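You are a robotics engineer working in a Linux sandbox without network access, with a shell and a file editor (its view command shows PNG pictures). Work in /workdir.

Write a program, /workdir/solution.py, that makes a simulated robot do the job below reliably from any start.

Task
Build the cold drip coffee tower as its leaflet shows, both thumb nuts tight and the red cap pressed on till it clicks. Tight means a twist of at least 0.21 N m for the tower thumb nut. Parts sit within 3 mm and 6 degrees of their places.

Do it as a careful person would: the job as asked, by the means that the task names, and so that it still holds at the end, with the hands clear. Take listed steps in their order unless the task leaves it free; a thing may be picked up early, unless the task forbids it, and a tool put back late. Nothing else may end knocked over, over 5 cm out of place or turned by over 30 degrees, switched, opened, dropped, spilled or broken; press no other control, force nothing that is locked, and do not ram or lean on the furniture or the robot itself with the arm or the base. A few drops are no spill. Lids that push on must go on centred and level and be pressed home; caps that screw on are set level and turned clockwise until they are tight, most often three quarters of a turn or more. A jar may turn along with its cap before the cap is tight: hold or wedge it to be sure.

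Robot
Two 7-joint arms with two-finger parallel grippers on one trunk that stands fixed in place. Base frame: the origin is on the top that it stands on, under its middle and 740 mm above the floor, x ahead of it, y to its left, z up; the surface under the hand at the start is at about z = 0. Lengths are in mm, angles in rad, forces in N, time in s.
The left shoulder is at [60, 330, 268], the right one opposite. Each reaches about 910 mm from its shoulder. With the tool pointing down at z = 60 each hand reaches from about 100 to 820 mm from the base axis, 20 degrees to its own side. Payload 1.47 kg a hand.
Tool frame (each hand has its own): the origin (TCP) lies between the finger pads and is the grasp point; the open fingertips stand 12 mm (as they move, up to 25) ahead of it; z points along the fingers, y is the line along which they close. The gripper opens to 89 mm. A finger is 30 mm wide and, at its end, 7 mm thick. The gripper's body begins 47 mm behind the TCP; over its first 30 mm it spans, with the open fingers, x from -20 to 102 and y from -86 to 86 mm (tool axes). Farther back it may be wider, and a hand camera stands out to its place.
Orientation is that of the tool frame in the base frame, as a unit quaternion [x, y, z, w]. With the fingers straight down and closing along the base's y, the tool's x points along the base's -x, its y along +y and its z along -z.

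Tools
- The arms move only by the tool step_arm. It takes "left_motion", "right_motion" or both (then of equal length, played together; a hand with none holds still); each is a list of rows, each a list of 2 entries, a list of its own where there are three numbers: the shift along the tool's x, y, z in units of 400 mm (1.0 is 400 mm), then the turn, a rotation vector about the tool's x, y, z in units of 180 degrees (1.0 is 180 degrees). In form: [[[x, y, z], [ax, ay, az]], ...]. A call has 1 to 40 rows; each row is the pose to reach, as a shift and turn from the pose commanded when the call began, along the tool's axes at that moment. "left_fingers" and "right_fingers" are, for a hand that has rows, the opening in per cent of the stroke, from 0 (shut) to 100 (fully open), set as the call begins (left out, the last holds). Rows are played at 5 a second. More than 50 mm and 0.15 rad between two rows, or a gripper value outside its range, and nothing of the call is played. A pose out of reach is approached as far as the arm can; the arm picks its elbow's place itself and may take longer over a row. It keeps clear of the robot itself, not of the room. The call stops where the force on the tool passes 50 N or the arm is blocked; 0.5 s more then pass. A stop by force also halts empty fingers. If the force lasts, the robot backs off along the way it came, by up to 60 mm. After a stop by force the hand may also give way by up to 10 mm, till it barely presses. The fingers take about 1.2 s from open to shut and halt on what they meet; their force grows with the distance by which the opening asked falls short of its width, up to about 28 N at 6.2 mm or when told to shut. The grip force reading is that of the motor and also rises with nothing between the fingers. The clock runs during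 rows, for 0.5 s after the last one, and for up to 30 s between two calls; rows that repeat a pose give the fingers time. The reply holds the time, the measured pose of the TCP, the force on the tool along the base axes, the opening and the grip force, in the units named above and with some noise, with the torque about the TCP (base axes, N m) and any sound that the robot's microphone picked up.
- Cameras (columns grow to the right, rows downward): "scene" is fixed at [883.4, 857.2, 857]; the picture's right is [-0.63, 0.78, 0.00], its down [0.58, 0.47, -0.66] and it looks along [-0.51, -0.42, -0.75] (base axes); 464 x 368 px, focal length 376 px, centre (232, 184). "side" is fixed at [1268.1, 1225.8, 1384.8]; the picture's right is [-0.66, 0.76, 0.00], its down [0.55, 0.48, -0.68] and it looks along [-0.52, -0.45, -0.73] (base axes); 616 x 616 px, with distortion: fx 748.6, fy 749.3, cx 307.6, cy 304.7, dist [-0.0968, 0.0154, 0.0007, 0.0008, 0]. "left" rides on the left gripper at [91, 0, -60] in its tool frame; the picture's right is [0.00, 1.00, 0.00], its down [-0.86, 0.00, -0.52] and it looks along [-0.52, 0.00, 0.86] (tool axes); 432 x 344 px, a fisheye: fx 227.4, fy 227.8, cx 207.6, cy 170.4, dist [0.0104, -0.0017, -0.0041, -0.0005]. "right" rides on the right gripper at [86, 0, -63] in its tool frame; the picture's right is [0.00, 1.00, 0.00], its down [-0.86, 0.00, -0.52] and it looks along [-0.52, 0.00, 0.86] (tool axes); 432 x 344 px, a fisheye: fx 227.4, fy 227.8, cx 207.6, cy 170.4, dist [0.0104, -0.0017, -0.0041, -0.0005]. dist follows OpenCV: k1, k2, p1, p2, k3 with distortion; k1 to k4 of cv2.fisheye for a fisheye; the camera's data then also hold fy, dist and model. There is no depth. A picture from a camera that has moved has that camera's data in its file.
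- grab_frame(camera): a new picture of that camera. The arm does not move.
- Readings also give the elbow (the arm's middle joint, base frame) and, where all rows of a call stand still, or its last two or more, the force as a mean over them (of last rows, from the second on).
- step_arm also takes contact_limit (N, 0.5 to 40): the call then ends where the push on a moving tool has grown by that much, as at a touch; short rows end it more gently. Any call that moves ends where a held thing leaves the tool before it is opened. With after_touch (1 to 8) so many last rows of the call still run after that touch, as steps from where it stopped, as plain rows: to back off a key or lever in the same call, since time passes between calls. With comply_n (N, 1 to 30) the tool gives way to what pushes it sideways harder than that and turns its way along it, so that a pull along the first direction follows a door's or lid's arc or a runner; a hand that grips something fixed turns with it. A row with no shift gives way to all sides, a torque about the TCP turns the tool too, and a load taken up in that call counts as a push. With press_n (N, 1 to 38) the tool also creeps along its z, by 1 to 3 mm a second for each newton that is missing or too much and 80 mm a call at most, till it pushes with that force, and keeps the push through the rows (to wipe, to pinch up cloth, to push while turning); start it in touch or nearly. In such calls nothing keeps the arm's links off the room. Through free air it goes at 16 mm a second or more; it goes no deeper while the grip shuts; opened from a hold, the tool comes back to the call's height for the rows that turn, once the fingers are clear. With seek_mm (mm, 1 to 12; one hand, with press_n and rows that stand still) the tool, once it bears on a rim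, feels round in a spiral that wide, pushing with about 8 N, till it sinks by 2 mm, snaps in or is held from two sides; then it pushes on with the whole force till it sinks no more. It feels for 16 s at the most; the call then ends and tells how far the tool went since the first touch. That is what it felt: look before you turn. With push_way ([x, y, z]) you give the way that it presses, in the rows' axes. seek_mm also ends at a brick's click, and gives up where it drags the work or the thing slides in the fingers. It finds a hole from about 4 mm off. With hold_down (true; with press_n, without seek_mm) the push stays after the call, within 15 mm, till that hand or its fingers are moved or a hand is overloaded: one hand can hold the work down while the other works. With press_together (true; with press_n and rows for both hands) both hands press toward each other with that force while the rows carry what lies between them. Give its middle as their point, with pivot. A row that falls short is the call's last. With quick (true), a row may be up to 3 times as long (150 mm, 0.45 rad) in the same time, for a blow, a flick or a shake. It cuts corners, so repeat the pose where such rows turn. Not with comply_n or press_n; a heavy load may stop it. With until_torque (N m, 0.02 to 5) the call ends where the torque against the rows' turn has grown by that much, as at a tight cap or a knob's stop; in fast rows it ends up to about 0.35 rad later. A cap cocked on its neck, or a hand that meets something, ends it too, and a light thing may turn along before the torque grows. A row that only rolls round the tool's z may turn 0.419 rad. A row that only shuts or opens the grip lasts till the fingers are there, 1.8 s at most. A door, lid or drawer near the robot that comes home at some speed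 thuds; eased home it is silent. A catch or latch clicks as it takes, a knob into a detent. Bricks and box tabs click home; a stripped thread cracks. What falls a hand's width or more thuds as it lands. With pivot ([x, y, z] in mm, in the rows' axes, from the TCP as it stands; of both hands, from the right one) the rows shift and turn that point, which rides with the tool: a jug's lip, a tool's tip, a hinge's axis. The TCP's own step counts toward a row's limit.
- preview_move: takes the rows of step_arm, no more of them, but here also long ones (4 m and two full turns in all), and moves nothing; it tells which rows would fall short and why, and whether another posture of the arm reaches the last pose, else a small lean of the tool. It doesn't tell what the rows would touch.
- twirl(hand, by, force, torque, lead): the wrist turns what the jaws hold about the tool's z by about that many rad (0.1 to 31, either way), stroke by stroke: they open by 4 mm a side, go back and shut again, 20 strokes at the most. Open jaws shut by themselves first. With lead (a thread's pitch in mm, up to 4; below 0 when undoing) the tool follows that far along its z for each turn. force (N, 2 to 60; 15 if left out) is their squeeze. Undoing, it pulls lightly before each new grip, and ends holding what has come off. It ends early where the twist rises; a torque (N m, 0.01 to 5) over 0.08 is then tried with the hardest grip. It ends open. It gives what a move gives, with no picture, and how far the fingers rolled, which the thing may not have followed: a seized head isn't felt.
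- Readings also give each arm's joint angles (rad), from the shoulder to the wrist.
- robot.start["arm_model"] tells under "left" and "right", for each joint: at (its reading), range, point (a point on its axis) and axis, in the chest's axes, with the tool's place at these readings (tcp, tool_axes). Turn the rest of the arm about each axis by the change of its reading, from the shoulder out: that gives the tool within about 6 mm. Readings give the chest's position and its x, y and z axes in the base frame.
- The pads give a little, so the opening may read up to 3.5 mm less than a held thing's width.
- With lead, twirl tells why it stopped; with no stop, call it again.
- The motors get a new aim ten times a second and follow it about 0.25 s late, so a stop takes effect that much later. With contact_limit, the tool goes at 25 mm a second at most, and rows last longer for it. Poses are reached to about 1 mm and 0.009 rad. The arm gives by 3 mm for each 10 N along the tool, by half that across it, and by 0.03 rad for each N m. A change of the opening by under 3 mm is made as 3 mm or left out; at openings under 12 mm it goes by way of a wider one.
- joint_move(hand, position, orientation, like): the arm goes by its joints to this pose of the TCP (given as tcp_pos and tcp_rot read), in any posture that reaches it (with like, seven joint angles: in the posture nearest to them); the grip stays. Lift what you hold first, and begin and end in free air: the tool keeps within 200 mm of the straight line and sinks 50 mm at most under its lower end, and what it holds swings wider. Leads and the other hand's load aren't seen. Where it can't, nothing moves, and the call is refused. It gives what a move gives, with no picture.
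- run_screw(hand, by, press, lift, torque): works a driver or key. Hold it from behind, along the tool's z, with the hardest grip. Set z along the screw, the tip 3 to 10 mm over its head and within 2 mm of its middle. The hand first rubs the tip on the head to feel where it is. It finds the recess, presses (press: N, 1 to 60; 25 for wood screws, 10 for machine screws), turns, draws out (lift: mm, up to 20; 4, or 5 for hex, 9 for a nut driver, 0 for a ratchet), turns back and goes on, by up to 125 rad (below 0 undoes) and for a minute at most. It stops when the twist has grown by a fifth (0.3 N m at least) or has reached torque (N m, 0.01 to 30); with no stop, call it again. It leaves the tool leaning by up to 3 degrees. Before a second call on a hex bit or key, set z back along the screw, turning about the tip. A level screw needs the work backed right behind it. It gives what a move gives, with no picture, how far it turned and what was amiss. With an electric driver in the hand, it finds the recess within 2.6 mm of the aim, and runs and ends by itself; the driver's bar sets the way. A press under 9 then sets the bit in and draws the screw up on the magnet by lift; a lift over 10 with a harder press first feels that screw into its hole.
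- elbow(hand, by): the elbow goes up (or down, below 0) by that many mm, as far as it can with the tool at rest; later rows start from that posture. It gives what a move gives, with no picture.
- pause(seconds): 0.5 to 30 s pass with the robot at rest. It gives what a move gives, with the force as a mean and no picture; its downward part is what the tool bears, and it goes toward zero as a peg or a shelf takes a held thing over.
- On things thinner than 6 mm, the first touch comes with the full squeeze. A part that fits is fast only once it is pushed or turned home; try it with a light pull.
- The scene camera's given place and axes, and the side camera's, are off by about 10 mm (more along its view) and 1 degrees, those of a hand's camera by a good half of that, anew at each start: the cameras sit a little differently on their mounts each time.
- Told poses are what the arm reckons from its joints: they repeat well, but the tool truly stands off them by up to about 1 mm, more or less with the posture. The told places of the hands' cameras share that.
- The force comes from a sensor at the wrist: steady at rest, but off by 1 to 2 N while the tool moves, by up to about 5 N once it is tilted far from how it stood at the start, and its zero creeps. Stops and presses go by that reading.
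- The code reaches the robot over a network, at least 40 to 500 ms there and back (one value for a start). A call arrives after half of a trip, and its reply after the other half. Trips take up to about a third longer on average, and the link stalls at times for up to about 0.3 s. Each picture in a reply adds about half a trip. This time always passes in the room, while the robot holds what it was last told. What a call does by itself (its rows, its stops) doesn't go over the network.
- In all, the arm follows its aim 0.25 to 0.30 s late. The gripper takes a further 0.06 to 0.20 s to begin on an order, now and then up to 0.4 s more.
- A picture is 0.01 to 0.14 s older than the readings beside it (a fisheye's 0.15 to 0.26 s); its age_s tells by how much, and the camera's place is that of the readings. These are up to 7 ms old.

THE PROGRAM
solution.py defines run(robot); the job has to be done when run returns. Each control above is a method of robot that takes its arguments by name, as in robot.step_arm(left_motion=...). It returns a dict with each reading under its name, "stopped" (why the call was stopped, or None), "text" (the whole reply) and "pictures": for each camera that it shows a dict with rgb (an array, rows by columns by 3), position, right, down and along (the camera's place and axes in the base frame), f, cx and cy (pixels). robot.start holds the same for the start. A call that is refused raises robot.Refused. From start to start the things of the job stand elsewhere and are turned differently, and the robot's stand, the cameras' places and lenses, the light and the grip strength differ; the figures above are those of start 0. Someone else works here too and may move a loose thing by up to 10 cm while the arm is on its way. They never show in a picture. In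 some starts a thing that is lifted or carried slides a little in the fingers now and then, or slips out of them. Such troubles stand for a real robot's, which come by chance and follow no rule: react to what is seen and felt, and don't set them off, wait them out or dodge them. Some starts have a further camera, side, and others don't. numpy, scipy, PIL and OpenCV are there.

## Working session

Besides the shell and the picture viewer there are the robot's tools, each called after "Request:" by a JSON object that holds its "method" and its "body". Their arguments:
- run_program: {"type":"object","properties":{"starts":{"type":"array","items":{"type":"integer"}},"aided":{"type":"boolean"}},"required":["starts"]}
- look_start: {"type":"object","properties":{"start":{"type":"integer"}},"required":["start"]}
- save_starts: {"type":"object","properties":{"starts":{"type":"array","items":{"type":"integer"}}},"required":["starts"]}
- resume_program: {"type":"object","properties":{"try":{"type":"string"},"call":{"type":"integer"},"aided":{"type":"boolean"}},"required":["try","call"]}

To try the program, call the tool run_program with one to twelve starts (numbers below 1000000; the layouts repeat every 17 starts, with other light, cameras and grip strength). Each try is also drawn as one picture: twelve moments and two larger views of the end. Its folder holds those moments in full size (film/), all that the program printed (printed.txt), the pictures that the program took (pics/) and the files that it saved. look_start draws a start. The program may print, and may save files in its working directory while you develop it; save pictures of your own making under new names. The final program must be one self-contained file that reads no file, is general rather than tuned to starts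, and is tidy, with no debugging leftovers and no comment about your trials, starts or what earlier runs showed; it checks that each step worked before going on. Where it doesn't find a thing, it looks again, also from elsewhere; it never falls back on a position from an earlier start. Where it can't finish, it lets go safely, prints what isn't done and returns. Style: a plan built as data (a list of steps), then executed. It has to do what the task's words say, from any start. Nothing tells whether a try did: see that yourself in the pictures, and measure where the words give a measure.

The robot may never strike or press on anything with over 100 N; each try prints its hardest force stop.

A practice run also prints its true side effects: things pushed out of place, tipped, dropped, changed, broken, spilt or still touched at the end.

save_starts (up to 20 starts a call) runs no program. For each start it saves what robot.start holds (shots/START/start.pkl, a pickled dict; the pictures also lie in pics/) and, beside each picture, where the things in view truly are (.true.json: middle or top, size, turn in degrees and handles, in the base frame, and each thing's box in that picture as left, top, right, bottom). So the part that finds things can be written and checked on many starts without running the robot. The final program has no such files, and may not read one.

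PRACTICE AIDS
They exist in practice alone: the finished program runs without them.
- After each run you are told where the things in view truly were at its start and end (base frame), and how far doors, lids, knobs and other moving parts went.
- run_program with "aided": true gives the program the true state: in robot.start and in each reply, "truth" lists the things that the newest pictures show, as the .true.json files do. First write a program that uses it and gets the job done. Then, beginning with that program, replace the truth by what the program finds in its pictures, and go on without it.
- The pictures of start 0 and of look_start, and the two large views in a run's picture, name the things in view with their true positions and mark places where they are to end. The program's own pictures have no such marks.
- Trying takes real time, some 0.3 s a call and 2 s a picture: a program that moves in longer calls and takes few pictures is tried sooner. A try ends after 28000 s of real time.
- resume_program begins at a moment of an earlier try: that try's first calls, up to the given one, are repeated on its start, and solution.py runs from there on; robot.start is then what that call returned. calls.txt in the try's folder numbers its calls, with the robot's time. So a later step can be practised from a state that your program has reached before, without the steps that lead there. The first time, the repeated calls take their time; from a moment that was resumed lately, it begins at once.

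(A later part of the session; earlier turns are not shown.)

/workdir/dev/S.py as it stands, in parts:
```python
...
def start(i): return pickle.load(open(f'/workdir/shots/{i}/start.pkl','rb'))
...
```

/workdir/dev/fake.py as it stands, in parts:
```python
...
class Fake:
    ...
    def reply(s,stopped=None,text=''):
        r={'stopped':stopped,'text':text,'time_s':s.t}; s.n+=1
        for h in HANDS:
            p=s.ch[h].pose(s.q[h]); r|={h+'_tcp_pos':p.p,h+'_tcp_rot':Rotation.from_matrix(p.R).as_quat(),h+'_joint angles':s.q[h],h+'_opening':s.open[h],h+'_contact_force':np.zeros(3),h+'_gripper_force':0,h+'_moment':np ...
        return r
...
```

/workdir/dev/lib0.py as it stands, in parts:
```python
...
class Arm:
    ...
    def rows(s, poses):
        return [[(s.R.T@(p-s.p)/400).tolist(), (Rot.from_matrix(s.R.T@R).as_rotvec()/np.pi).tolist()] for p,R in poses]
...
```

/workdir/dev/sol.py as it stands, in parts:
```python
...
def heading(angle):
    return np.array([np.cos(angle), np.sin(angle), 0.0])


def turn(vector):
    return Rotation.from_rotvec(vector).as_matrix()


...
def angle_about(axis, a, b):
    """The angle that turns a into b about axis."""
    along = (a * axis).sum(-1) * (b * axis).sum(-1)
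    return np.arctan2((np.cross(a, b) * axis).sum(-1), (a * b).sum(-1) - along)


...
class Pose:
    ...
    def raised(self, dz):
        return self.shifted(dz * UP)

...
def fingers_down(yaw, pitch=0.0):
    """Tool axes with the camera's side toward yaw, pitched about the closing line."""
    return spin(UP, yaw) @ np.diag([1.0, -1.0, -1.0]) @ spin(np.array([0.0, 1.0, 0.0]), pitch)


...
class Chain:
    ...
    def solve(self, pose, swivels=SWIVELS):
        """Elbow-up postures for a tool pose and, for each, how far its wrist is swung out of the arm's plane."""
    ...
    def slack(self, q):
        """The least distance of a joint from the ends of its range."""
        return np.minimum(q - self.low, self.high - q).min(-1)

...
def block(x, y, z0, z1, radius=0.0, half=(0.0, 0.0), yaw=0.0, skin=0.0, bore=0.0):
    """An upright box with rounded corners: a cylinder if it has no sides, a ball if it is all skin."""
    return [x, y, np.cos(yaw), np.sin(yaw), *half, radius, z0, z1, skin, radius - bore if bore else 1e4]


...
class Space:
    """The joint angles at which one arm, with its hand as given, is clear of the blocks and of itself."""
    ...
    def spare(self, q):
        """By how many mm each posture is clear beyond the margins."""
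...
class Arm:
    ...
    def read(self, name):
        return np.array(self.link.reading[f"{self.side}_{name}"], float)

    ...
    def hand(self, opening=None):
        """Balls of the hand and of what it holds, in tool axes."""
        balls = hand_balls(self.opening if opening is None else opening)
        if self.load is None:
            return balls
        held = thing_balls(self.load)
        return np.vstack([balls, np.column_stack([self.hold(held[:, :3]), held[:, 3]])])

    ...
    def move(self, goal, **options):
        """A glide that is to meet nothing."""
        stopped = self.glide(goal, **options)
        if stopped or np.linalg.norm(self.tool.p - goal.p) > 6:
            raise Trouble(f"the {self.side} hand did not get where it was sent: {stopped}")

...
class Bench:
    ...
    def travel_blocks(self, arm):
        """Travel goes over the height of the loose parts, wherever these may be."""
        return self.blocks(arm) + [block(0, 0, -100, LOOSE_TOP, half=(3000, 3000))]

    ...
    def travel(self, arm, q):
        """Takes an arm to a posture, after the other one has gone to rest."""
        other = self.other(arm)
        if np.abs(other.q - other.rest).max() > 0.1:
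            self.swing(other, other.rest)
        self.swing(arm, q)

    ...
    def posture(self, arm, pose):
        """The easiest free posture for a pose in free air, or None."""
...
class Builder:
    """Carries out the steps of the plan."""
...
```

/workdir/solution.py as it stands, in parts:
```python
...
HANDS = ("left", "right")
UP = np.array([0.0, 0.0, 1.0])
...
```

```bash
cd /workdir/dev/src && cat 50_arm.py 55_bench.py 60_scout.py
```

```text
# ---------------------------------------------------------------- the arms

class Link:
    """The robot's controls and its latest readings."""

    def __init__(self, robot):
        self.robot, self.reading = robot, robot.start

    def call(self, control, **arguments):
        try:
            reply = getattr(self.robot, control)(**arguments)
        except self.robot.Refused as refusal:
            raise Trouble(f"{control} was refused: {refusal}") from refusal
        if "left_tcp_pos" in reply:
            self.reading = reply
        return reply


class Arm:
    def __init__(self, link, side):
        start = link.robot.start
        chest = Pose(np.array(start["chest position"], float))
        self.link, self.side = link, side
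        self.mount = Mount(*[self.tool.inv() @ told_pose(start["pictures"][side])] * 2)
        self.chain = Chain(start["arm_model"][side], chest)
        self.aim, self.rest = self.tool, self.q
        self.load, self.hold = None, None
        self.views, self.still = [], True

    def read(self, name):
        return np.array(self.link.reading[f"{self.side}_{name}"], float)

    @property
    def q(self):
        return self.read("joint angles")

    @property
    def tool(self):
        return Pose(self.read("tcp_pos"), Rotation.from_quat(self.read("tcp_rot")).as_matrix())

    @property
    def opening(self):
        return float(self.read("opening"))

    def hand(self, opening=None):
        """Balls of the hand and of what it holds, in tool axes."""
        balls = hand_balls(self.opening if opening is None else opening)
        if self.load is None:
            return balls
        held = thing_balls(self.load)
        return np.vstack([balls, np.column_stack([self.hold(held[:, :3]), held[:, 3]])])

    def glide(self, goal, opening=None, step=40.0, rest=0, **options):
        """Moves the tool along a straight line; tells why it stopped short, or None."""
        way = self.aim.inv() @ goal
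        shift, swing = way.p, turn_of(way.R)
        count = int(np.clip(max(np.linalg.norm(shift) / step, np.linalg.norm(swing) / 0.14), 0, 39 - rest)) + 1
        shares = [*np.arange(1, count + 1) / count, *[1] * rest]
        options[f"{self.side}_motion"] = [[list(s * shift / 400), list(s * swing / np.pi)] for s in shares]
        if opening is not None:
            options[f"{self.side}_fingers"] = float(np.clip(100 * opening / WIDEST, 0, 100))
        stopped = self.link.call("step_arm", **options)["stopped"]
        if stopped and "row's line" in stopped:
            self.aim = self.aim.toward(goal, self.aim.inv()(self.tool.p) @ shift / max(shift @ shift, 1e-6))
        else:
            self.aim = self.tool if stopped or np.linalg.norm(self.tool.p - goal.p) > 3 else goal
        self.still = rest > 0
        if self.load:
            self.load.pose = self.tool @ self.hold
        return stopped

    def move(self, goal, **options):
        """A glide that is to meet nothing."""
        stopped = self.glide(goal, **options)
        if stopped or np.linalg.norm(self.tool.p - goal.p) > 6:
            raise Trouble(f"the {self.side} hand did not get where it was sent: {stopped}")

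    def fingers(self, opening):
        self.glide(self.aim, opening, rest=2 + int(abs(opening - self.opening) / 14))

    def swing(self, way):
        """Follows waypoints of joint angles, in legs short enough to keep to the straight line between them."""
        for a, b in zip(way, way[1:]):
            legs = int(np.abs(b - a) @ JOINT_COST / 1.2) + 1
            for q in np.linspace(a, b, legs + 1)[1:]:
                pose = self.chain.pose(q)
                reply = self.link.call("joint_move", hand=self.side, position=list(pose.p), like=list(q),
                                       orientation=list(Rotation.from_matrix(pose.R).as_quat()))
                self.aim, self.still = self.tool if reply["stopped"] else pose, False
                if self.load:
                    self.load.pose = self.tool @ self.hold
                if reply["stopped"] or np.abs(self.q - q) @ JOINT_COST > 0.35:
                    raise Trouble(f"the {self.side} arm left its path: {reply['stopped']}")

    def look(self):
        """A picture, once the hand has been still for long enough."""
        if not self.still:
            self.link.call("pause", seconds=0.5)
        picture = self.link.call("grab_frame", camera=self.side)["pictures"][self.side]
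        return View(picture, self.mount, self.tool, self.opening)


# ---------------------------------------------------------------- the bench: where things are and how a hand gets there

LOOSE_TOP = 92.0
TABLE = block(0, 0, -100, 0, half=(3000, 3000))
TRUNK = [block(0, 0, 0, 60, 55), block(-35, 0, 60, 135, 10, (70, 45))] + [
    block(22 - 0.245 * z, 0, z, z, skin=32) for z in range(140, 1000, 30)]
UNSEEN_ROOM = [block(0, 0, -100, 280, half=(3000, 3000)), block(-1190, 0, 0, 2000, half=(1000, 3000))]


class Bench:
    """What stands on the table, and the two arms, of which one works while the other rests."""

    def __init__(self, robot):
        self.link = Link(robot)
        self.arms = [Arm(self.link, side) for side in HANDS]
        self.top, self.room = None, UNSEEN_ROOM
        self.loose, self.tower, self.furniture = [], [], []

    @property
    def things(self):
        return self.tower + self.loose + self.furniture

    @property
    def base(self):
        return self.tower[0]

    def other(self, arm):
        return self.arms[arm is self.arms[0]]

    def floor_space(self, points):
        """How far points of the table top are from its edges and from the robot's feet."""
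        feet = [TRUNK[0]] + [block(*arm.chain.shoulder[:2], 0, 25, 66) for arm in self.arms]
        tall = np.array([self.top, *feet]) + 1e4 * (np.eye(11)[8] - np.eye(11)[7])
        room = distances(points, tall)
        return np.minimum(-room[..., 0], room[..., 1:].min(-1))

    def blocks(self, arm, without=()):
        """All that an arm is to keep clear of, but for the table."""
        other = self.other(arm)
        x, y, z = other.chain.shoulder
        links, hand = other.chain.balls(other.rest[None], hand_balls(WIDEST))
        blocks = TRUNK + self.room + [block(x, y, 0, z, 64)]
        blocks += ball_blocks(links[0], 15) + ball_blocks(hand[0][hand[0, :, 3] > 6], 25)
        for thing in self.things:
            if thing not in without and thing is not arm.load:
                blocks += thing_blocks(thing)
        return blocks

    def travel_blocks(self, arm):
        """Travel goes over the height of the loose parts, wherever these may be."""
        return self.blocks(arm) + [block(0, 0, -100, LOOSE_TOP, half=(3000, 3000))]

    def headroom(self, pose, hand, blocks):
        """How far a hand has to rise from a pose to be free to travel."""
        rises = np.arange(0, 340, 10.0)
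        free = hand_gaps([pose.raised(dz) for dz in rises], hand, blocks) >= TRAVEL_MARGIN + 3
        return rises[free.argmax()] if free.any() else None

    def rise(self, arm):
        dz = self.headroom(arm.tool, arm.hand(), self.travel_blocks(arm))
        if dz:
            arm.move(arm.aim.raised(dz), step=25)

    def travel(self, arm, q):
        """Takes an arm to a posture, after the other one has gone to rest."""
        other = self.other(arm)
        if np.abs(other.q - other.rest).max() > 0.1:
            self.swing(other, other.rest)
        self.swing(arm, q)

    def swing(self, arm, q):
        self.rise(arm)
        way = Space(arm.chain, arm.hand(), self.travel_blocks(arm)).path(arm.q, q)
        if way is None:
            raise Trouble(f"there is no free path for the {arm.side} arm")
        arm.swing(way)

    def posture(self, arm, pose):
        """The easiest free posture for a pose in free air, or None."""
        postures, swivels = arm.chain.solve(pose)
        if not len(postures):
            return None
        free = Space(arm.chain, arm.hand(), self.travel_blocks(arm)).spare(postures) > 3
        costs = np.abs(swivels) + 0.3 * np.abs(postures - arm.q) @ JOINT_COST + 0.1 / arm.chain.slack(postures)
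        return postures[free][costs[free].argmin()] if free.any() else None

    def park(self, arm):
        """Picks the arm's place of rest, as far out to its own side as there is room, and takes it there."""
        outward = np.sign(arm.chain.shoulder[1])
        for bearing in outward * np.arange(1.0, -0.1, -0.2):
            spot = arm.chain.shoulder + 380 * heading(bearing) + 200 * UP
            q = self.posture(arm, Pose(spot, fingers_down(bearing)))
            if q is not None:
                self.swing(arm, q)
                break
        arm.rest = arm.q

    def approaches(self, arm, goals, bare, laden, without=(), roll=0.0):
        """Ways to come straight down to one of the goals (tool poses), the best first: (posture above it, its number).

        bare: the hand's balls near the goal. laden: those with the part that it carries. roll: the turn that the
        wrist must have left either way.
        """
        blocks, high = self.blocks(arm, without), self.travel_blocks(arm)
        low_space, high_space = Space(arm.chain, bare, blocks, 0), Space(arm.chain, laden, high)
        options = []
        for number, goal in enumerate(goals):
            if hand_gaps([goal], bare, [TABLE])[0] < 1 or not len(arm.chain.solve(goal.raised(30))[0]):
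                continue
            gap = hand_gaps([goal.raised(dz) for dz in range(0, 240, 12)], bare, blocks).min()
            dz = self.headroom(goal, laden, high) if gap > 2 else None
            if dz is None:
                continue
            postures, swivels = arm.chain.solve(goal.raised(dz))
            if len(postures):
                spare = high_space.spare(postures)
                costs = (8 / gap + 0.5 * np.abs(swivels) + 0.1 * np.abs(postures - arm.q) @ JOINT_COST
                         + 0.1 / (arm.chain.slack(postures) + 0.05) + 1.5 / (np.maximum(spare, 0) + 3))
                options += [(cost, q, number, dz) for cost, q, room in zip(costs, postures, spare)
                            if room >= 0 and abs(q[6]) + roll < arm.chain.high[6]]
        for _, q, number, dz in sorted(options, key=lambda option: option[0])[:60]:
            down = arm.chain.follow(q, [goals[number].raised(z) for z in np.linspace(dz, -4, int(dz / 30) + 2)])
            if down is not None and arm.chain.slack(down).min() > 0.07 and low_space.spare(down).min() > -6:
                yield q, number


# ---------------------------------------------------------------- looking for the parts

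BOLD_PARTS = ["base", "shelf", "shelf", "carafe", "cup", "spreader", "lid"]
FINE_PARTS = ["jar", "sieve", "sleeve", "sleeve", "valve", "nut", "nut", "cap"]
SURVEY_SPOTS = {"right": (400, -200), "left": (400, 380)}
SURVEY_HEIGHT = 420.0
FOUND, GONE = 0.38, -0.3


def stances(kind):
    return turned(np.pi, 15) if kind in ("base", "shelf") else [ORIGIN]


class Scout:
    """Finds the table, the leaflet and the parts, and keeps the bench's record of them true."""

    def __init__(self, bench):
        self.bench = bench
        self.missing = BOLD_PARTS + FINE_PARTS

    def look_round(self, arm, spot, height, count):
        """Pictures all round from over a spot."""
        bearing = angle_about(UP, heading(0), np.array([*spot, 0]) - arm.chain.shoulder)
        yaws = bearing + np.sign(arm.q[6] + 1e-9) * np.linspace(-np.pi, np.pi, 2 * count + 1)[1::2]
        views = []
        for yaw in yaws:
            q = self.bench.posture(arm, Pose(np.array([*spot, height]), fingers_down(yaw)))
            if q is not None:
                self.bench.travel(arm, q)
                views.append(arm.look())
        return views

    def survey(self):
        bench = self.bench
        for arm in bench.arms:
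            arm.move(arm.aim.raised(SURVEY_HEIGHT - arm.aim.p[2]), opening=WIDEST)
            arm.rest = arm.q
        for arm in bench.arms[::-1]:
            arm.views = self.look_round(arm, SURVEY_SPOTS[arm.side], SURVEY_HEIGHT, 4)
            arm.rest = arm.q
            if not arm.views:
                raise Trouble(f"the {arm.side} hand has no room to look round")
            arm.mount.paint = table_paint(arm.views)
            place_camera(arm.views)
        views = bench.arms[0].views + bench.arms[1].views
        self.find_room(Chart(views, (300, 300), 1000, 8))
        for kinds, cell in ((BOLD_PARTS, 5), (BOLD_PARTS + FINE_PARTS, 3.5)):
            chart = Chart(views, bench.top[:2], 770, cell)
            for thing in bench.things:
                chart.explain(thing)
            self.identify(chart, kinds)
            for arm in bench.arms[::-1]:
                calibrate(arm.views, bench.tower + bench.loose, (5, 3, 2, 1.5))
        for arm in bench.arms[::-1]:
            bench.park(arm)

    def find_room(self, chart):
        """The table top, the wall along its back edge and the leaflet's easel."""
        bench = self.bench
        bare = cv2.morphologyEx(np.uint8(chart.bare), cv2.MORPH_OPEN, np.ones((4, 4)))
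        count, labels, stats, _ = cv2.connectedComponentsWithStats(cv2.morphologyEx(bare, cv2.MORPH_CLOSE, np.ones((7, 7))))
        if count < 2:
            raise Trouble("the table top was not seen")
        cells = chart.ground[labels == 1 + stats[1:, cv2.CC_STAT_AREA].argmax()]
        centre, sides, degrees = cv2.minAreaRect(np.float32(cells[:, :2]))
        along = np.pi / 2 + wrap(np.radians(degrees) - np.pi / 2 * (sides[0] > sides[1]), np.pi)
        table = upright(*centre, 0, along)
        bench.top = block(*centre, 0, 0, half=(max(sides) / 2, min(sides) / 2), yaw=along)
        bench.room = [block(*table([0, min(sides) / 2 + 1000, 0])[:2], 0, 2000, half=(3000, 1000), yaw=along)]
        easels = [upright(0, 0, 0, along + skew) for skew in np.radians(np.arange(-21, 22, 3))]
        score, leaflet = max(chart.search("leaflet", easels, bench.floor_space(chart.ground) > 0, 3),
                             key=lambda trial: trial[0], default=(0, None))
        if score > 0.25:
            bench.furniture.append(leaflet)

    def identify(self, chart, kinds):
        """Searches a chart for those of these kinds that are missing."""
        bench = self.bench
        allowed = bench.floor_space(chart.ground) > 0
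        for kind in kinds:
            if kind not in self.missing:
                continue
            trials = chart.search(kind, stances(kind), allowed, 5 if COLOURS[kind] is BRASS else 2)
            for score, thing in sorted(trials, key=lambda trial: -trial[0]):
                if score > FOUND and score + 0.05 > self.rival_score(chart, thing):
                    chart.explain(thing)
                    self.missing.remove(kind)
                    (bench.tower if kind == "base" else bench.loose).append(thing)
                    break

    def rival_score(self, chart, thing):
        """How well another missing part of the same colour fits at a thing's place."""
        rivals = {kind for kind in self.missing if kind != thing.kind and COLOURS[kind] is COLOURS[thing.kind] is BRASS}
        return max((chart.match(Thing(kind, upright(*thing.pose.p[:2])), chart.layers(kind), 10)[0] for kind in rivals), default=0)

    def forget(self, part):
        if part in self.bench.loose:
            self.bench.loose.remove(part)
            self.missing.append(part.kind)

    def take_stock(self, views, centre, reach, wanted=None):
        """Drops the loose parts that the pictures show to be gone (or the wanted one, unless it shows); seeks the missing."""
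        bench = self.bench
        chart = Chart(views, centre, reach, reach / 100)
        for thing in bench.tower + bench.furniture:
            chart.explain(thing)
        for part in [part for part in bench.loose if np.abs(part.pose.p[:2] - centre[:2]).max() < reach]:
            score, pose = chart.match(part, chart.layers(part.kind), 8)
            if score < (FOUND if part is wanted else GONE):
                self.forget(part)
            elif part is wanted:
                part.pose = pose
        for part in bench.loose:
            chart.explain(part)
        self.identify(chart, BOLD_PARTS + FINE_PARTS)

    def hunt(self, kind, near=None):
        """Looks for a missing part, first where it was last seen and then all over the table."""
        bench, wanted = self.bench, self.missing.count(kind)
        x, y, cos, sin, length, depth = bench.top[:6]
        spots = [upright(x, y, 0, np.arctan2(sin, cos))([u * length, v * depth, 0])
                 for v in (-0.45, 0.3) for u in (-0.15, 0.25, -0.6, 0.6)]
        if near is not None:
            spots = [near] + sorted(spots, key=lambda spot: np.linalg.norm(spot - near))
        for spot in spots:
            for arm in sorted(bench.arms, key=lambda arm: abs(np.linalg.norm((spot - arm.chain.shoulder)[:2]) - 400)):
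                away = (spot - arm.chain.shoulder) * [1, 1, 0]
                post = arm.chain.shoulder + unit(away) * np.clip(np.linalg.norm(away), 300, 580)
                views = self.look_round(arm, post[:2], 300, 3)
                if views:
                    self.take_stock(views, spot, 330)
                    break
            if self.missing.count(kind) < wanted:
                return
        raise Trouble(f"the {kind} is nowhere to be seen")

    def follow_tower(self, view):
        """Measures the base anew; what is built on it moves along."""
        base, before = self.bench.base, self.bench.base.pose
        edges = fit([(view, base)], {base: np.array([3, 3, 0.5, 0, 0, 0.03])}, self.bench.things, (6, 4, 2.5, 1.5, 1.5),
                    {base: upright(*before.p[:2], 0, before.yaw)})
        for part in self.bench.tower[1:]:
            part.pose = base.pose @ before.inv() @ part.pose
        return agreement(edges)
```

```bash
cd /workdir/dev/src && cat 70_build.py 80_plan.py; cd ..; cat fake.py rec.py mk.py S.py viz.py par.sh
```

```text
# ---------------------------------------------------------------- handling the parts

@dataclass(frozen=True)
class Grip:
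    width: float
    tips: float       # height of the fingertips over the part's foot


GRIPS = {
    "carafe": Grip(58, 26), "shelf": Grip(16.5, 2), "cup": Grip(48.4, 33), "sieve": Grip(11.2, 53.5),
    "spreader": Grip(52, 6.5), "sleeve": Grip(22, 52), "nut": Grip(30, 6.5), "jar": Grip(58.4, 40),
    "valve": Grip(7.8, 62), "lid": Grip(58, 9), "cap": Grip(21.4, 4),
}
YAWS = np.radians(np.arange(0, 360, 15))
PITCHES = (0, 0.25, -0.25, 0.5, -0.5)
SEARCH = [radius * heading(2 * np.pi * k / count) for radius, count in ((1.2, 6), (2.3, 10)) for k in range(count)]


def grasps(kind):
    """Tool poses, in the part's axes, at which it can be held; each stands for all its turns about the part's axis."""
    grip = GRIPS[kind]
    back = Pose(np.array([0, 0, -fingertip(grip.width)]))
    if kind == "shelf":
        return [Pose(28.6 * heading(at) + grip.tips * UP, fingers_down(at + side * np.pi / 2)) @ back
                for at, side in ((np.radians(80), 1), (np.radians(100), -1))]
    return [Pose(max(grip.tips, 2 + 15 * abs(np.sin(pitch))) * UP, fingers_down(0, pitch)) @ back for pitch in PITCHES]


def likenesses(kind, pose):
    """The poses that a part cannot be told apart in."""
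    return [pose @ upright(0, 0, 0, yaw) for yaw in ((0, np.pi) if kind == "shelf" else YAWS)]


def spread_for(kind, play):
    """The opening that leaves so much room on both sides together."""
    return min(GRIPS[kind].width + play, WIDEST)


class Hands:
    """Picks parts up, sets them down and fits them together."""

    def __init__(self, bench, scout):
        self.bench, self.scout = bench, scout

    def way_to(self, arm, part, pose, grasp, play):
        """The best way to a grasp on a part at a pose: the posture above it and the part's likeness, or None."""
        poses, bare = likenesses(part.kind, pose), hand_balls(spread_for(part.kind, play))
        held = thing_balls(part)
        laden = np.vstack([bare, np.column_stack([grasp.inv()(held[:, :3]), held[:, 3]])])
        for q, number in self.bench.approaches(arm, [pose @ grasp for pose in poses], bare, laden, [part]):
            return q, poses[number]
        return None

    def ways(self, part, pose, play):
        """The arms and grasps (by their number) with which a part can be handled at a pose, the easiest first."""
        arms = sorted(self.bench.arms, key=lambda arm: abs(np.linalg.norm((pose.p - arm.chain.shoulder)[:2]) - 420))
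        for number, grasp in enumerate(grasps(part.kind)):
            for arm in arms:
                if self.way_to(arm, part, pose, grasp, play):
                    yield arm, number

    def free_spots(self, part, arms):
        """Bare places of the table, those that are easiest for these arms first."""
        bench = self.bench
        spots = np.array([(x, y, 0.0) for x in range(-100, 800, 50) for y in range(-600, 900, 50)])
        others = [each for thing in bench.things if thing is not part for each in thing_blocks(thing)]
        radius = np.linalg.norm(np.vstack(pieces(part.kind))[:, :2], axis=1).max()
        room = np.minimum(bench.floor_space(spots) - 40, distances(spots + 5 * UP, np.array(others)).min(1)) - radius
        strain = sum((np.linalg.norm((spots - arm.chain.shoulder)[:, :2], axis=1) - 420) ** 2 for arm in arms) / 100 ** 2
        order = np.argsort(strain + 150 / np.maximum(room, 1))
        return [upright(*spots[k], yaw) for k in order[room[order] > 20][:12]
                for yaw in ((0, np.pi / 2) if part.kind == "shelf" else (0,))]

    def fetch(self, part, target):
        """Gets a part into a hand that can set it at the target; if none can do both, by way of a free spot."""
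        options = grasps(part.kind)
        placers = []
        for arm, number in self.ways(part, target, 8):
            placers.append((arm, number))
            if self.way_to(arm, part, part.pose, options[number], 18):
                return self.pick(arm, part, options[number])
        picker = next(self.ways(part, part.pose, 18), None)
        if not placers or not picker:
            raise Trouble(f"no arm can {'take' if placers else 'set'} the {part.kind} there")
        (first, carry), (second, finish) = picker, placers[0]
        for spot in self.free_spots(part, [first, second]):
            if self.way_to(second, part, spot, options[finish], 18) and self.way_to(first, part, spot, options[carry], 8):
                self.set_down(self.pick(first, part, options[carry]), spot)
                return self.pick(second, part, options[finish])
        raise Trouble(f"there is no room to pass the {part.kind} on")

    def pick(self, arm, part, grasp):
        bench, grip = self.bench, GRIPS[part.kind]
        way = self.way_to(arm, part, part.pose, grasp, 18)
        if not way:
            raise Trouble(f"the {part.kind} is out of reach")
        q, part.pose = way
        bench.travel(arm, q)
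        arm.fingers(spread_for(part.kind, 18))
        self.confirm(arm, part)
        above = max(part.pose(np.vstack(pieces(part.kind)))[:, 2].max() - grip.tips, 0) + 15
        arm.move((part.pose @ grasp).raised(above), step=20, rest=2)
        self.confirm(arm, part)
        arm.move(part.pose @ grasp, step=5, contact_limit=8)
        arm.fingers(0)
        if abs(arm.opening + 0.8 - grip.width) > 3:
            raise Trouble(f"the fingers shut to {arm.opening:.0f} mm on the {part.kind}")
        fit([(arm.look(), part)], {part: standing(part, 3)}, bench.things)
        arm.load, arm.hold = part, arm.tool.inv() @ part.pose
        arm.move(arm.aim.raised(70), step=12)
        bench.rise(arm)
        return arm

    def confirm(self, arm, part):
        """Makes sure from above that a part is where it was, and measures it."""
        view, before = arm.look(), part.pose
        self.scout.take_stock([view], part.pose.p, 200, part)
        if part not in self.bench.loose:
            raise Trouble(f"the {part.kind} is not where it was")
        fit([(view, part)], {part: standing(part, 10)}, self.bench.things, (6, 4, 2.5, 1.5, 1.5))
        if np.linalg.norm(part.pose.p - before.p) > 12:
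            raise Trouble(f"the {part.kind} has moved")

    def carry(self, arm, pose):
        """Takes the held part to above a pose; gives the likeness of the pose that it is to go down to."""
        way = self.way_to(arm, arm.load, pose, arm.hold.inv(), 8)
        if not way:
            raise Trouble(f"the {arm.side} hand cannot set the {arm.load.kind} there")
        self.bench.travel(arm, way[0])
        return way[1]

    def set_down(self, arm, spot):
        part = arm.load
        spot = self.carry(arm, spot)
        view = arm.look()
        self.sight_load(arm, view)
        goal = spot @ arm.hold.inv()
        arm.move(goal.raised(12), step=20, rest=1)
        arm.glide(goal.raised(-4), step=1.5, contact_limit=4)
        self.let_go(arm)
        part.pose = spot

    def let_go(self, arm):
        part, arm.load = arm.load, None
        arm.fingers(spread_for(part.kind, 8))
        arm.move(arm.aim.raised(25), step=10, rest=1)

    def sight_load(self, arm, view):
        """Measures how the held part sits in the fingers."""
        part = arm.load
        if arm.opening < GRIPS[part.kind].width - 4:
            raise Trouble(f"the {part.kind} has left the fingers")
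        part.pose = arm.tool @ arm.hold
        edges = fit([(view, part)], {part: np.array([2, 2, 0.5, 0.01, 0.01, 0.03 * (part.kind == "shelf")])}, self.bench.things)
        arm.hold = arm.tool.inv() @ part.pose
        return agreement(edges)

    def place_of(self, step, mate=None):
        """Where a step's part belongs: on the base's axis or a post, or in line with what takes it."""
        base = self.bench.base.pose
        under = mate.pose if mate else base
        return upright(*under([step.x, 0, 0])[:2], base.p[2] + step.seat, under.yaw if step.mate == "posts" else base.yaw)

    def sight(self, arm, step):
        """Measures the held part and its place in one picture, so that the camera's errors cancel."""
        bench, view = self.bench, arm.look()
        self.scout.follow_tower(view)
        if step.mate == "posts":
            mate = Thing("posts", bench.base.pose)
        else:
            mate = [part for part in bench.tower if part.kind == step.mate][-1]
        if mate is not bench.base:
            fit([(view, mate)], {mate: np.array([1, 1, 0.2, 0, 0, 0.005 * (mate.kind == "posts")])}, bench.things[1:], (2.5, 1.5, 1.5))
        self.sight_load(arm, view)
        return self.place_of(step, mate)

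    def seat(self, arm, step):
        """Lowers the held part into its place, feeling round for the way in wherever it comes to rest too high."""
        part, first = arm.load, self.place_of(step)
        place = self.carry(arm, first)
        twist = first.inv() @ place
        for gap in (16, 4):
            arm.move((place @ arm.hold.inv()).raised(step.entry - step.seat + gap), step=20 if gap > 10 else 3, rest=2)
            place = self.sight(arm, step) @ twist
        goal = place @ arm.hold.inv()
        untried, offset, level = list(SEARCH), np.zeros(3), step.entry - step.seat
        arm.move(goal.raised(level + 2), step=3)
        for _ in range(2 * len(SEARCH)):
            height = self.lower(arm, goal.shifted(offset), level)
            if height < 1.5:
                return place
            if height < level - 4:
                untried, level = [offset + 0.6 * each for each in SEARCH], height
            if not untried:
                break
            push = arm.read("contact_force") * [1, 1, 0]
            lead = offset + 1.2 * unit(push) if np.linalg.norm(push) > 0.8 else np.mean(untried, 0)
            arm.glide(goal.shifted(offset).raised(height + 1.5), step=2)
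            offset = untried.pop(np.linalg.norm(untried - lead, axis=1).argmin())
            arm.glide(goal.shifted(offset).raised(height + 1.5), step=1, contact_limit=4)
        raise Trouble(f"the {part.kind} does not go in")

    def lower(self, arm, goal, level):
        """Goes down toward the goal, slowly at the level where a rim may be and at the end; gives the height left."""
        for height, stride in ((level - 6, 1.5), (6, 4), (-3, 1)):
            if -3 <= height < arm.aim.p[2] - goal.p[2] - 0.5 and arm.glide(goal.raised(height), step=stride, contact_limit=4):
                break
        return arm.tool.p[2] - goal.p[2]


# ---------------------------------------------------------------- the job

@dataclass(frozen=True)
class Step:
    action: str
    kind: str
    mate: str = "base"     # what takes the part
    seat: float = 0.0      # height of its foot in its place
    entry: float = 0.0     # height of its foot where it first meets its mate
    x: float = 0.0         # along the base, from its middle

    def __str__(self):
        return f"{self.action} the {self.kind}" + ("" if not self.x else " on one post" if self.x < 0 else " on the other post")


PLAN = [
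    Step("set", "carafe", "base", 20, 24.2),
    Step("set", "shelf", "posts", 106, 212),
    Step("set", "cup", "shelf", 92, 118),
    Step("set", "sieve", "cup", 96, 146),
    Step("set", "spreader", "cup", 140, 160),
    Step("set", "sleeve", "posts", 118, 212, -POST),
    Step("set", "sleeve", "posts", 118, 212, POST),
    Step("set", "shelf", "posts", 184, 212),
    Step("set", "nut", "posts", 203.5, 212, -POST),
    Step("tighten", "nut", "posts", 196, x=-POST),
    Step("set", "nut", "posts", 203.5, 212, POST),
    Step("tighten", "nut", "posts", 196, x=POST),
    Step("set", "jar", "shelf", 178, 196),
    Step("set", "valve", "jar", 181, 246),
    Step("set", "lid", "jar", 239, 269),
    Step("set", "cap", "valve", 263, 269),
    Step("press", "cap", "valve", 259),
]
TRIES = 6
TWIST = 0.3


class Builder:
    """Carries out the steps of the plan."""

    def __init__(self, robot):
        self.bench = Bench(robot)
        self.scout = Scout(self.bench)
        self.hands = Hands(self.bench, self.scout)
        self.last_seen = None

    def carry_out(self, step):
        for _ in range(TRIES):
            try:
                return getattr(self, step.action)(step)
            except Trouble as trouble:
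                print(f"{step}: {trouble}")
                self.empty_hands()
        raise Trouble(f"gave up after {TRIES} tries")

    def set(self, step):
        bench, hands = self.bench, self.hands
        if not bench.tower:
            self.scout.hunt("base")
        if not any(part.kind == step.kind for part in bench.loose):
            self.scout.hunt(step.kind, self.last_seen)
        part = min((part for part in bench.loose if part.kind == step.kind),
                   key=lambda part: np.linalg.norm(part.pose.p - bench.base.pose.p))
        self.last_seen = part.pose.p
        arm = hands.fetch(part, hands.place_of(step))
        place = hands.seat(arm, step)
        hands.let_go(arm)
        part.pose = place
        bench.loose.remove(part)
        bench.tower.append(part)
        self.last_seen = None

    def built(self, step):
        place = self.hands.place_of(step).p
        return min((part for part in self.bench.tower if part.kind == step.kind), key=lambda part: np.linalg.norm(part.pose.p - place))

    def go_over(self, part, grasp, opening, roll=0.0):
        """Brings the first arm that can get at a part of the tower to above it; gives it and the tool's pose at the part."""
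        bench, bare = self.bench, hand_balls(opening)
        goals = [pose @ grasp for pose in likenesses(part.kind, part.pose)]
        for arm in sorted(bench.arms, key=lambda arm: abs(np.linalg.norm((part.pose.p - arm.chain.shoulder)[:2]) - 420)):
            for q, number in bench.approaches(arm, goals, bare, bare, [part], roll):
                bench.travel(arm, q)
                arm.fingers(opening)
                return arm, part.pose.inv() @ goals[number]
        raise Trouble(f"no arm can get at the {part.kind}")

    def tighten(self, step):
        bench, nut = self.bench, self.built(step)
        arm, grasp = self.go_over(nut, grasps("nut")[0], spread_for("nut", 14), roll=1.7)
        arm.move((nut.pose @ grasp).raised(22), step=20, rest=2)
        view = arm.look()
        self.scout.follow_tower(view)
        fit([(view, nut)], {nut: standing(nut, 1)}, bench.things)
        arm.move(nut.pose @ grasp, step=4, contact_limit=6)
        for _ in range(5):
            reply = bench.link.call("twirl", hand=arm.side, by=31, force=20, torque=TWIST, lead=1.5)
            arm.aim = arm.tool
            if reply["stopped"]:
                break
        nut.pose = self.hands.place_of(step)
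        arm.move(arm.aim.raised(25), step=10, rest=1)
        self.scout.follow_tower(arm.look())

    def press(self, step):
        bench, cap = self.bench, self.built(step)
        top = Pose(15.3 * UP, fingers_down(0)) @ Pose(np.array([0, 0, -fingertip(0)]))
        arm, top = self.go_over(cap, top, 0)
        arm.move((cap.pose @ top).raised(5), step=10, rest=1)
        arm.glide((cap.pose @ top).raised(-6), step=1, contact_limit=4)
        for force in (10, 20, 30, 38):
            arm.glide(arm.aim, rest=10, press_n=force)
            if "click" in bench.link.reading["text"]:
                break
        arm.aim = arm.tool
        arm.move(arm.aim.raised(25), step=10, rest=1)

    def empty_hands(self):
        """Sets down what a hand still holds, and draws the hands back."""
        for arm in self.bench.arms:
            part = arm.load
            if part and arm.opening < GRIPS[part.kind].width - 4:
                arm.load, self.last_seen = None, arm.tool.p * [1, 1, 0]
                self.scout.forget(part)
            elif not part and arm.read("gripper_force") > 10:
                arm.fingers(min(arm.opening + 12, WIDEST))
            self.bench.rise(arm)
            if arm.load:
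                spots = self.hands.free_spots(part, [arm])
                self.hands.set_down(arm, next(spot for spot in spots if self.hands.way_to(arm, part, spot, arm.hold.inv(), 8)))

    def withdraw(self):
        for arm in self.bench.arms:
            if np.abs(arm.q - arm.rest).max() > 0.1:
                self.bench.swing(arm, arm.rest)


def run(robot):
    builder, left = Builder(robot), list(PLAN)
    try:
        builder.scout.survey()
        while left:
            builder.carry_out(left[0])
            left.pop(0)
        builder.withdraw()
    except Trouble as trouble:
        print(f"Stopped: {trouble}.")
    print("Not done: " + "; ".join(map(str, left)) if left else "The tower is built.")
"""kinematic stand-in for the robot: checks planning on the recorded layouts"""
from S import *
import time
class Refused(Exception): pass
class Fake:
    Refused=Refused
    def __init__(s,i):
        s.start=start(i); s.ch=chains(s.start); s.q={h:np.array(s.start[h+'_joint angles']) for h in HANDS}; s.open={h:88.8 for h in HANDS}; s.t=0; s.worst=(99,''); s.B=None; s.n=0
    def reply(s,stopped=None,text=''):
        r={'stopped':stopped,'text':text,'time_s':s.t}; s.n+=1
        for h in HANDS:
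            p=s.ch[h].pose(s.q[h]); r|={h+'_tcp_pos':p.p,h+'_tcp_rot':Rotation.from_matrix(p.R).as_quat(),h+'_joint angles':s.q[h],h+'_opening':s.open[h],h+'_contact_force':np.zeros(3),h+'_gripper_force':0,h+'_moment':np.zeros(3)}
        return r
    def step_arm(s,**k):
        h=[h for h in HANDS if h+'_motion' in k][0]; p0=s.ch[h].pose(s.q[h]); rows=k[h+'_motion']; assert len(rows)<=40
        Q=s.ch[h].follow(s.q[h],[p0@Pose(400*np.array(a),turn(np.pi*np.array(b))) for a,b in rows]); s.t+=.2*len(rows)+.8
        if Q is None or s.ch[h].slack(Q).min()<0: return s.reply('out of reach')
        s.q[h]=Q[-1]
        if h+'_fingers' in k: s.open[h]=max(k[h+'_fingers']*.888,s.width if k[h+'_fingers']==0 else 0)
        return s.reply(text='click')
    def joint_move(s,hand,like,**k): s.q[hand]=np.array(like); s.t+=2; return s.reply()
    def pause(s,seconds): s.t+=seconds; return s.reply()
    def twirl(s,**k): s.t+=150; return s.reply('the twist at the wrist rose')
def world(i,seed=None):
    d=pickle.load(open(f'/workdir/dev/lay/{i}.pkl','rb')); T=[Thing(k,upright(*p[:2],0,y)) for k,p,y in d['things']]
    return d['table'],Thing('leaflet',upright(*d['leaflet'][0][:2],0,d['leaflet'][1])),T
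def simulate(i,seed=None,verbose=False):
    F=Fake(i); b=Builder(F); B=b.bench; (cx,cy,w,h,a),leaf,T=world(i); notes=[]
    for arm in B.arms:
        arm.move(arm.aim.raised(420-arm.aim.p[2])); arm.rest=arm.q
    for arm in B.arms[::-1]:
        arm.look=lambda:None; assert len(b.scout.look_round(arm,SURVEY_SPOTS[arm.side],420,4))==4; arm.rest=arm.q
    B.top=block(cx,cy,0,0,half=(w,h),yaw=a); B.room=[block(*upright(cx,cy,0,a)([0,h+1000,0])[:2],0,2000,half=(3000,1000),yaw=a)]; B.furniture=[leaf]
    B.tower=[t for t in T if t.kind=='base']; B.loose=[t for t in T if t.kind!='base']
    if seed is not None:
        R=np.random.default_rng(seed)
        for t in B.tower+B.loose:
            for _ in range(200):
                old=t.pose; t.pose=upright(*(old.p[:2]+R.normal(size=2)*(20 if t.kind=='base' else 40)),0,R.uniform(-3.2,3.2)); bl=thing_balls(t); P=np.column_stack([t.pose(bl[:,:3]),bl[:,3]])
                if gaps([P],[x for u in B.things if u is not t for x in thing_blocks(u)])[0]>22 and (B.floor_space(P[:,:3]*[1,1,0])-P[:,3]).min()>(25 if t.kind!='base' else 40): break
                t.pose=old
    for arm in B.arms[::-1]: B.park(arm)
    H=b.hands; sol.fit=lambda *a,**k:[]; H.confirm=lambda *a:None; b.scout.follow_tower=lambda v:1; H.sight_load=lambda *a:1
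    for nm in ('inspect','check_twist'): setattr(b,nm,lambda *a,**k:None)
    H.lower=lambda arm,goal,level:(arm.move(goal),0)[1]
    pick=H.pick
    def pk(arm,part,g,*a,**k): F.width=GRIPS[part.kind].width; notes.append(f"{arm.side[0].upper()}{'' if abs(g.R[2,0])<.01 else f'{g.R[2,0]:+.1f}'}"); return pick(arm,part,g,*a,**k)
    H.pick=pk; out=[]; t0=time.time()
    for st in PLAN:
        notes.clear(); F.width=0
        try: getattr(b,st.action)(st); out.append(st.kind[:3]+':'+'>'.join(notes) if notes else st.action[:3])
        except Trouble as e:
            out.append(f'[[{st}: {e}]]')
            for arm in B.arms: arm.load=None; F.q[arm.side]=arm.rest; B.link.call('pause',seconds=0); arm.aim=arm.tool
            if st.action=='set':
                p=[p for p in B.loose if p.kind==st.kind][0]; B.loose.remove(p); p.pose=H.place_of(st); B.tower.append(p)
    print(i,seed,B.base.pose.p[:2].round(),' '.join(out),f'| sim {F.t:.0f}s {F.n} calls cpu {time.time()-t0:.0f}s',flush=True)
if __name__=='__main__':
    for a in sys.argv[1:]:
        a=int(a); simulate(a%17,a if a>16 else None)
import pickle, time as _time
REPLAY=None
class Rec:
    """development recorder; with REPLAY=(run folder, call) it feeds the logged replies first"""
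    def __init__(s, robot):
        s._r=robot; s.Refused=robot.Refused; s.old=[]; s.start=robot.start
        if REPLAY:
            log=[]
            with open(f'/workdir/runs/{REPLAY[0]}/log.pkl','rb') as f:
                while len(log)<=REPLAY[1]: log.append(pickle.load(f))
            s.start=log[0][2]; s.old=log[1:]
        s.log=[]; s.f=open('log.pkl','wb'); s.add(('start',{},s.start))
    def add(s,e): s.log.append(e); pickle.dump(e,s.f); s.f.flush()
    def __getattr__(s,name):
        f=getattr(s._r,name)
        def g(**kw):
            if s.old:
                n,k,r=s.old.pop(0)
                assert n==name,(n,name,len(s.log))
                if not s.old: print('---- live from here',flush=True)
            else:
                try: r=f(**kw)
                except s.Refused as e: r={'refused':str(e)}
            s.add((name,kw,r))
            if 'refused' in r: raise s.Refused(r['refused'])
            return r
        return g
    @property
    def n(s): return len(s.log)-1
"""solution.py = src parts + dev additions"""
import sys,glob
src=''.join(open(f).read() for f in sorted(glob.glob('/workdir/dev/src/*.py')))
for f in sys.argv[1:]: src+='\n\n'+(f if '=' in f else open('/workdir/dev/'+f).read())
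open('/workdir/solution.py','w').write(src)
compile(src,'s','exec')
"""loads the source parts as one module"""
import glob,sys,types
src=''.join(open(f).read() for f in sorted(glob.glob('/workdir/dev/src/*.py')))
open('/workdir/dev/sol.py','w').write(src)
sys.path.insert(0,'/workdir/dev')
from sol import *
import sol, pickle
np.set_printoptions(precision=2, suppress=True, linewidth=200)
def start(i): return pickle.load(open(f'/workdir/shots/{i}/start.pkl','rb'))
def chains(s): 
    ch=Pose(np.array(s['chest position']),np.eye(3))
    return {h:Chain(s['arm_model'][h],ch) for h in HANDS}
from S import *
import glob
from mont import mont
def show(edges,k=4,pad=10,box=None,gamma=0.75,label=''):
    if not isinstance(edges,list): edges=[edges]
    v=edges[0].view; P=np.vstack([e.pixels() for e in edges])
    lo=np.maximum(P.min(0)-pad,0).astype(int); hi=np.minimum(P.max(0)+pad,v.size).astype(int)
    if box: k=min(box/(hi-lo))
    im=(255*(v.rgb[lo[1]:hi[1],lo[0]:hi[0],::-1]/255)**gamma).astype(np.uint8); im=cv2.resize(im,None,fx=k,fy=k,interpolation=cv2.INTER_CUBIC)
    for e in edges:
        for p,o in zip(e.pixels(),e.sorts): cv2.circle(im,tuple((((p-lo+.5)*k-.5)*16).astype(int)),16,[(255,0,255),(0,255,0),(0,0,255)][o],-1,cv2.LINE_AA,4)
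    cv2.putText(im,label,(3,14),0,0.5,(0,255,255))
    return im
def truth_things(T):
    return [Thing(t['name'].split()[-1],upright(*t['centre'][:2],t['foot_top_z'][0],np.radians(t['yaw']))) for t in T if 'leaflet' not in t['name']]
def tool_of(r,h): return Pose(np.array(r[h+'_tcp_pos']),Rotation.from_quat(r[h+'_tcp_rot']).as_matrix())
def load_log(path):
    if '/' not in path: path=glob.glob(f'/workdir/runs/{path}*/log.pkl')[0]
    log=[]
    with open(path,'rb') as f:
        try:
            while 1: log.append(pickle.load(f))
        except EOFError: pass
    return log[0] if isinstance(log[0],list) else log
def log_views(path):
    log=load_log(path); out=[]; last=None; s=log[0][2]; M={h:Mount(*[tool_of(s,h).inv()@told_pose(s['pictures'][h])]*2) for h in HANDS}
    for h in HANDS: M[h].home=M[h].pose
    for k,(n,kw,r) in enumerate(log):
        if 'left_tcp_pos' in r: last=r
        if n=='grab_frame' and kw['camera'] in HANDS:
            h=kw['camera']
            v=View(r['pictures'][h],M[h],tool_of(last,h),last[h+'_opening']); v.tool=v.pose; v.hand=h; v.truth=r.get('truth'); v.k=k; v.reading=last; out.append(v)
    return out,M,log
def survey(i):
    """views (hand + fixed) and true things of survey run i (0..16)"""
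    n=102+i; V,M,log=log_views(glob.glob(f'/workdir/runs/01[78]_start{n}/log.pkl')[0])
    for nme,kw,r in log:
        if nme=='grab_frame' and kw['camera'] not in HANDS:
            p=r['pictures'][kw['camera']]; v=View(p,Mount(*[told_pose(p)]*2)); v.hand=kw['camera']; v.truth=r['truth']; V.append(v)
    T={}
    for nme,kw,r in log:
        for t in r.get('truth',[]): T.setdefault((t['name'],round(t['centre'][0]/25),round(t['centre'][1]/25)) if t['name'] in('tower shelf','brass post sleeve','tower thumb nut') else t['name'],t)
    U=[]
    for t in T.values():
        if not any(u['name']==t['name'] and np.linalg.norm(np.subtract(u['centre'],t['centre']))<10 for u in U): U.append(t)
    leaf=[t for t in U if 'leaflet' in t['name']]
    return V,truth_things(U),(leaf[0] if leaf else None),log
#!/bin/bash
# par.sh script args... : splits the args over two processes
export OMP_NUM_THREADS=1 OPENBLAS_NUM_THREADS=1 OPENCV_FOR_THREADS_NUM=1
s=$1; shift; a=("$@"); [ ${#a[@]} = 0 ] && a=($(seq 0 16)); h=$(( (${#a[@]}+1)/2 ))
python $s ${a[@]:0:h} > /tmp/o1.txt 2>&1 &
[ ${#a[@]} -gt 1 ] && python $s ${a[@]:h} > /tmp/o2.txt 2>&1 || : ; wait; cat /tmp/o1.txt; [ ${#a[@]} -gt 1 ] && cat /tmp/o2.txt
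```

View /workdir/start0/pics/000_side.png

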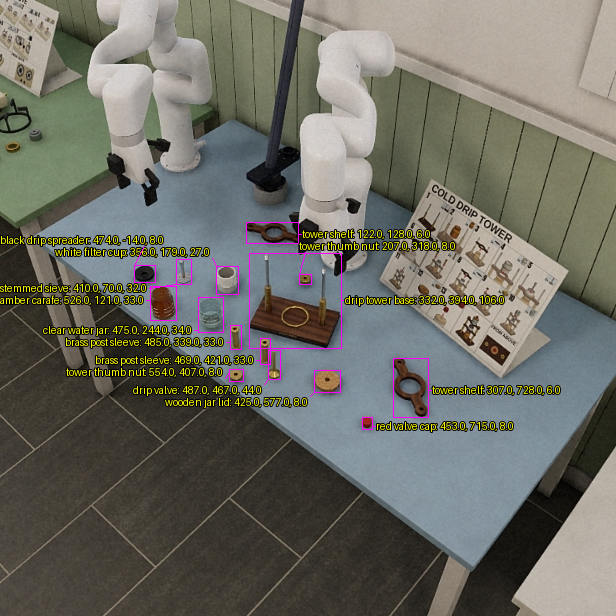

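```bash
cd /workdir/dev && cat probe_survey.py && cat > t7.py <<'E'
from fake import *
for i in range(17):
    F=Fake(i); b=Builder(F); B=b.bench
    for arm in B.arms:
        arm.move(arm.aim.raised(420-arm.aim.p[2])); arm.rest=arm.q
    out=[]
    for arm in B.arms[::-1]:
        spot=SURVEY_SPOTS[arm.side]
        bearing = angle_about(UP, heading(0), np.array([*spot, 0]) - arm.chain.shoulder)
        yaws = bearing + np.sign(arm.q[6] + 1e-9) * np.linspace(-np.pi, np.pi, 9)[1::2]
        for yaw in yaws:
            Q,sw=arm.chain.solve(Pose(np.array([*spot,420.]),fingers_down(yaw)))
            sp=Space(arm.chain, arm.hand(), B.travel_blocks(arm)).spare(Q)
            out.append(f'{len(Q)}/{sp.max():.0f}')
            q=B.posture(arm,Pose(np.array([*spot,420.]),fingers_down(yaw)))
            if q is not None: B.travel(arm,q)
        arm.rest=arm.q
    print(i,[F.start[h+'_tcp_pos'] for h in HANDS],out)
E
python t7.py
```

```text
def run(robot):
    robot=Rec(robot); B=Bench(robot); L,R=B.arms
    for a in B.arms: a.move(Pose(np.array([*a.tool.p[:2],420.]),a.tool.R))
    B.fixtures=[block(0,0,-100,290,half=(3000,3000))]
    for a,spot in ((R,(400,-200)),(L,(400,380))):
        az=np.arctan2(spot[1]-a.chain.shoulder[1],spot[0]-60)
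        qs=[]
        for y in (-2.36,-.79,.79,2.36):
            q,s=a.chain.solve(Pose(np.array([*spot,420.]),fingers_down(az+y)),np.zeros(1))
            qs.append(q[np.argmin(np.abs(q[:,[0,2]]).sum(1))])
        qs.sort(key=lambda q:-q[6]*np.sign(a.q[6]))
        for q in qs:
            a.swing([a.q,q]); B.link.call('pause',seconds=0.5); a.look()
        print(a.side,a.q)
    for c in robot.start['pictures']:
        if c not in HANDS: robot.grab_frame(camera=c)
    print(B.link.reading['time_s'])
0 [[383.4, 513.6, 332.7], [462.2, 9.6, 291.4]] ['26/-84', '28/-84', '28/-84', '26/-84', '27/-84', '29/-84', '29/-84', '27/-84']Traceback (most recent call last):
  File "/workdir/dev/t7.py", line 5, in <module>
    arm.move(arm.aim.raised(420-arm.aim.p[2])); arm.rest=arm.q
    ~~~~~~~~^^^^^^^^^^^^^^^^^^^^^^^^^^^^^^^^^^
  File "/workdir/dev/sol.py", line 1000, in move
    raise Trouble(f"the {self.side} hand did not get where it was sent: {stopped}")
sol.Trouble: the right hand did not get where it was sent: out of reach
```

```bash
cd /workdir/dev && python - <<'E'
import re
p='src/55_bench.py'; s=open(p).read()
s=s.replace("UNSEEN_ROOM = [block(0, 0, -100, 280, half=(3000, 3000)), block(-1190, 0, 0, 2000, half=(1000, 3000))]","UNSEEN_ROOM = [block(1280, 0, 0, 280, half=(1000, 3000)), block(-1190, 0, 0, 2000, half=(1000, 3000))]")
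open(p,'w').write(s)
p='fake.py'; s=open(p).read()
s=s.replace("        if Q is None or s.ch[h].slack(Q).min()<0: return s.reply('out of reach')\n","""        if Q is None or s.ch[h].slack(Q).min()<0:
            a,b=rows[-1]; Q,_=s.ch[h].solve(p0@Pose(400*np.array(a),turn(np.pi*np.array(b)))); s.odd=getattr(s,'odd',0)+1
            if not len(Q): return s.reply('out of reach')
            Q=Q[[np.argmin(np.abs(Q-s.q[h]).sum(1))]]
""")
s=s.replace("calls cpu","calls odd {getattr(F,\"odd\",0)} cpu")
open(p,'w').write(s)
E
python t7.py
```

```text
0 [[383.4, 513.6, 332.7], [462.2, 9.6, 291.4]] ['26/42', '28/42', '28/42', '26/42', '27/42', '29/42', '29/42', '27/42']Traceback (most recent call last):
  File "/workdir/dev/t7.py", line 5, in <module>
    arm.move(arm.aim.raised(420-arm.aim.p[2])); arm.rest=arm.q
    ~~~~~~~~^^^^^^^^^^^^^^^^^^^^^^^^^^^^^^^^^^
  File "/workdir/dev/sol.py", line 1000, in move
    raise Trouble(f"the {self.side} hand did not get where it was sent: {stopped}")
sol.Trouble: the right hand did not get where it was sent: out of reach
```

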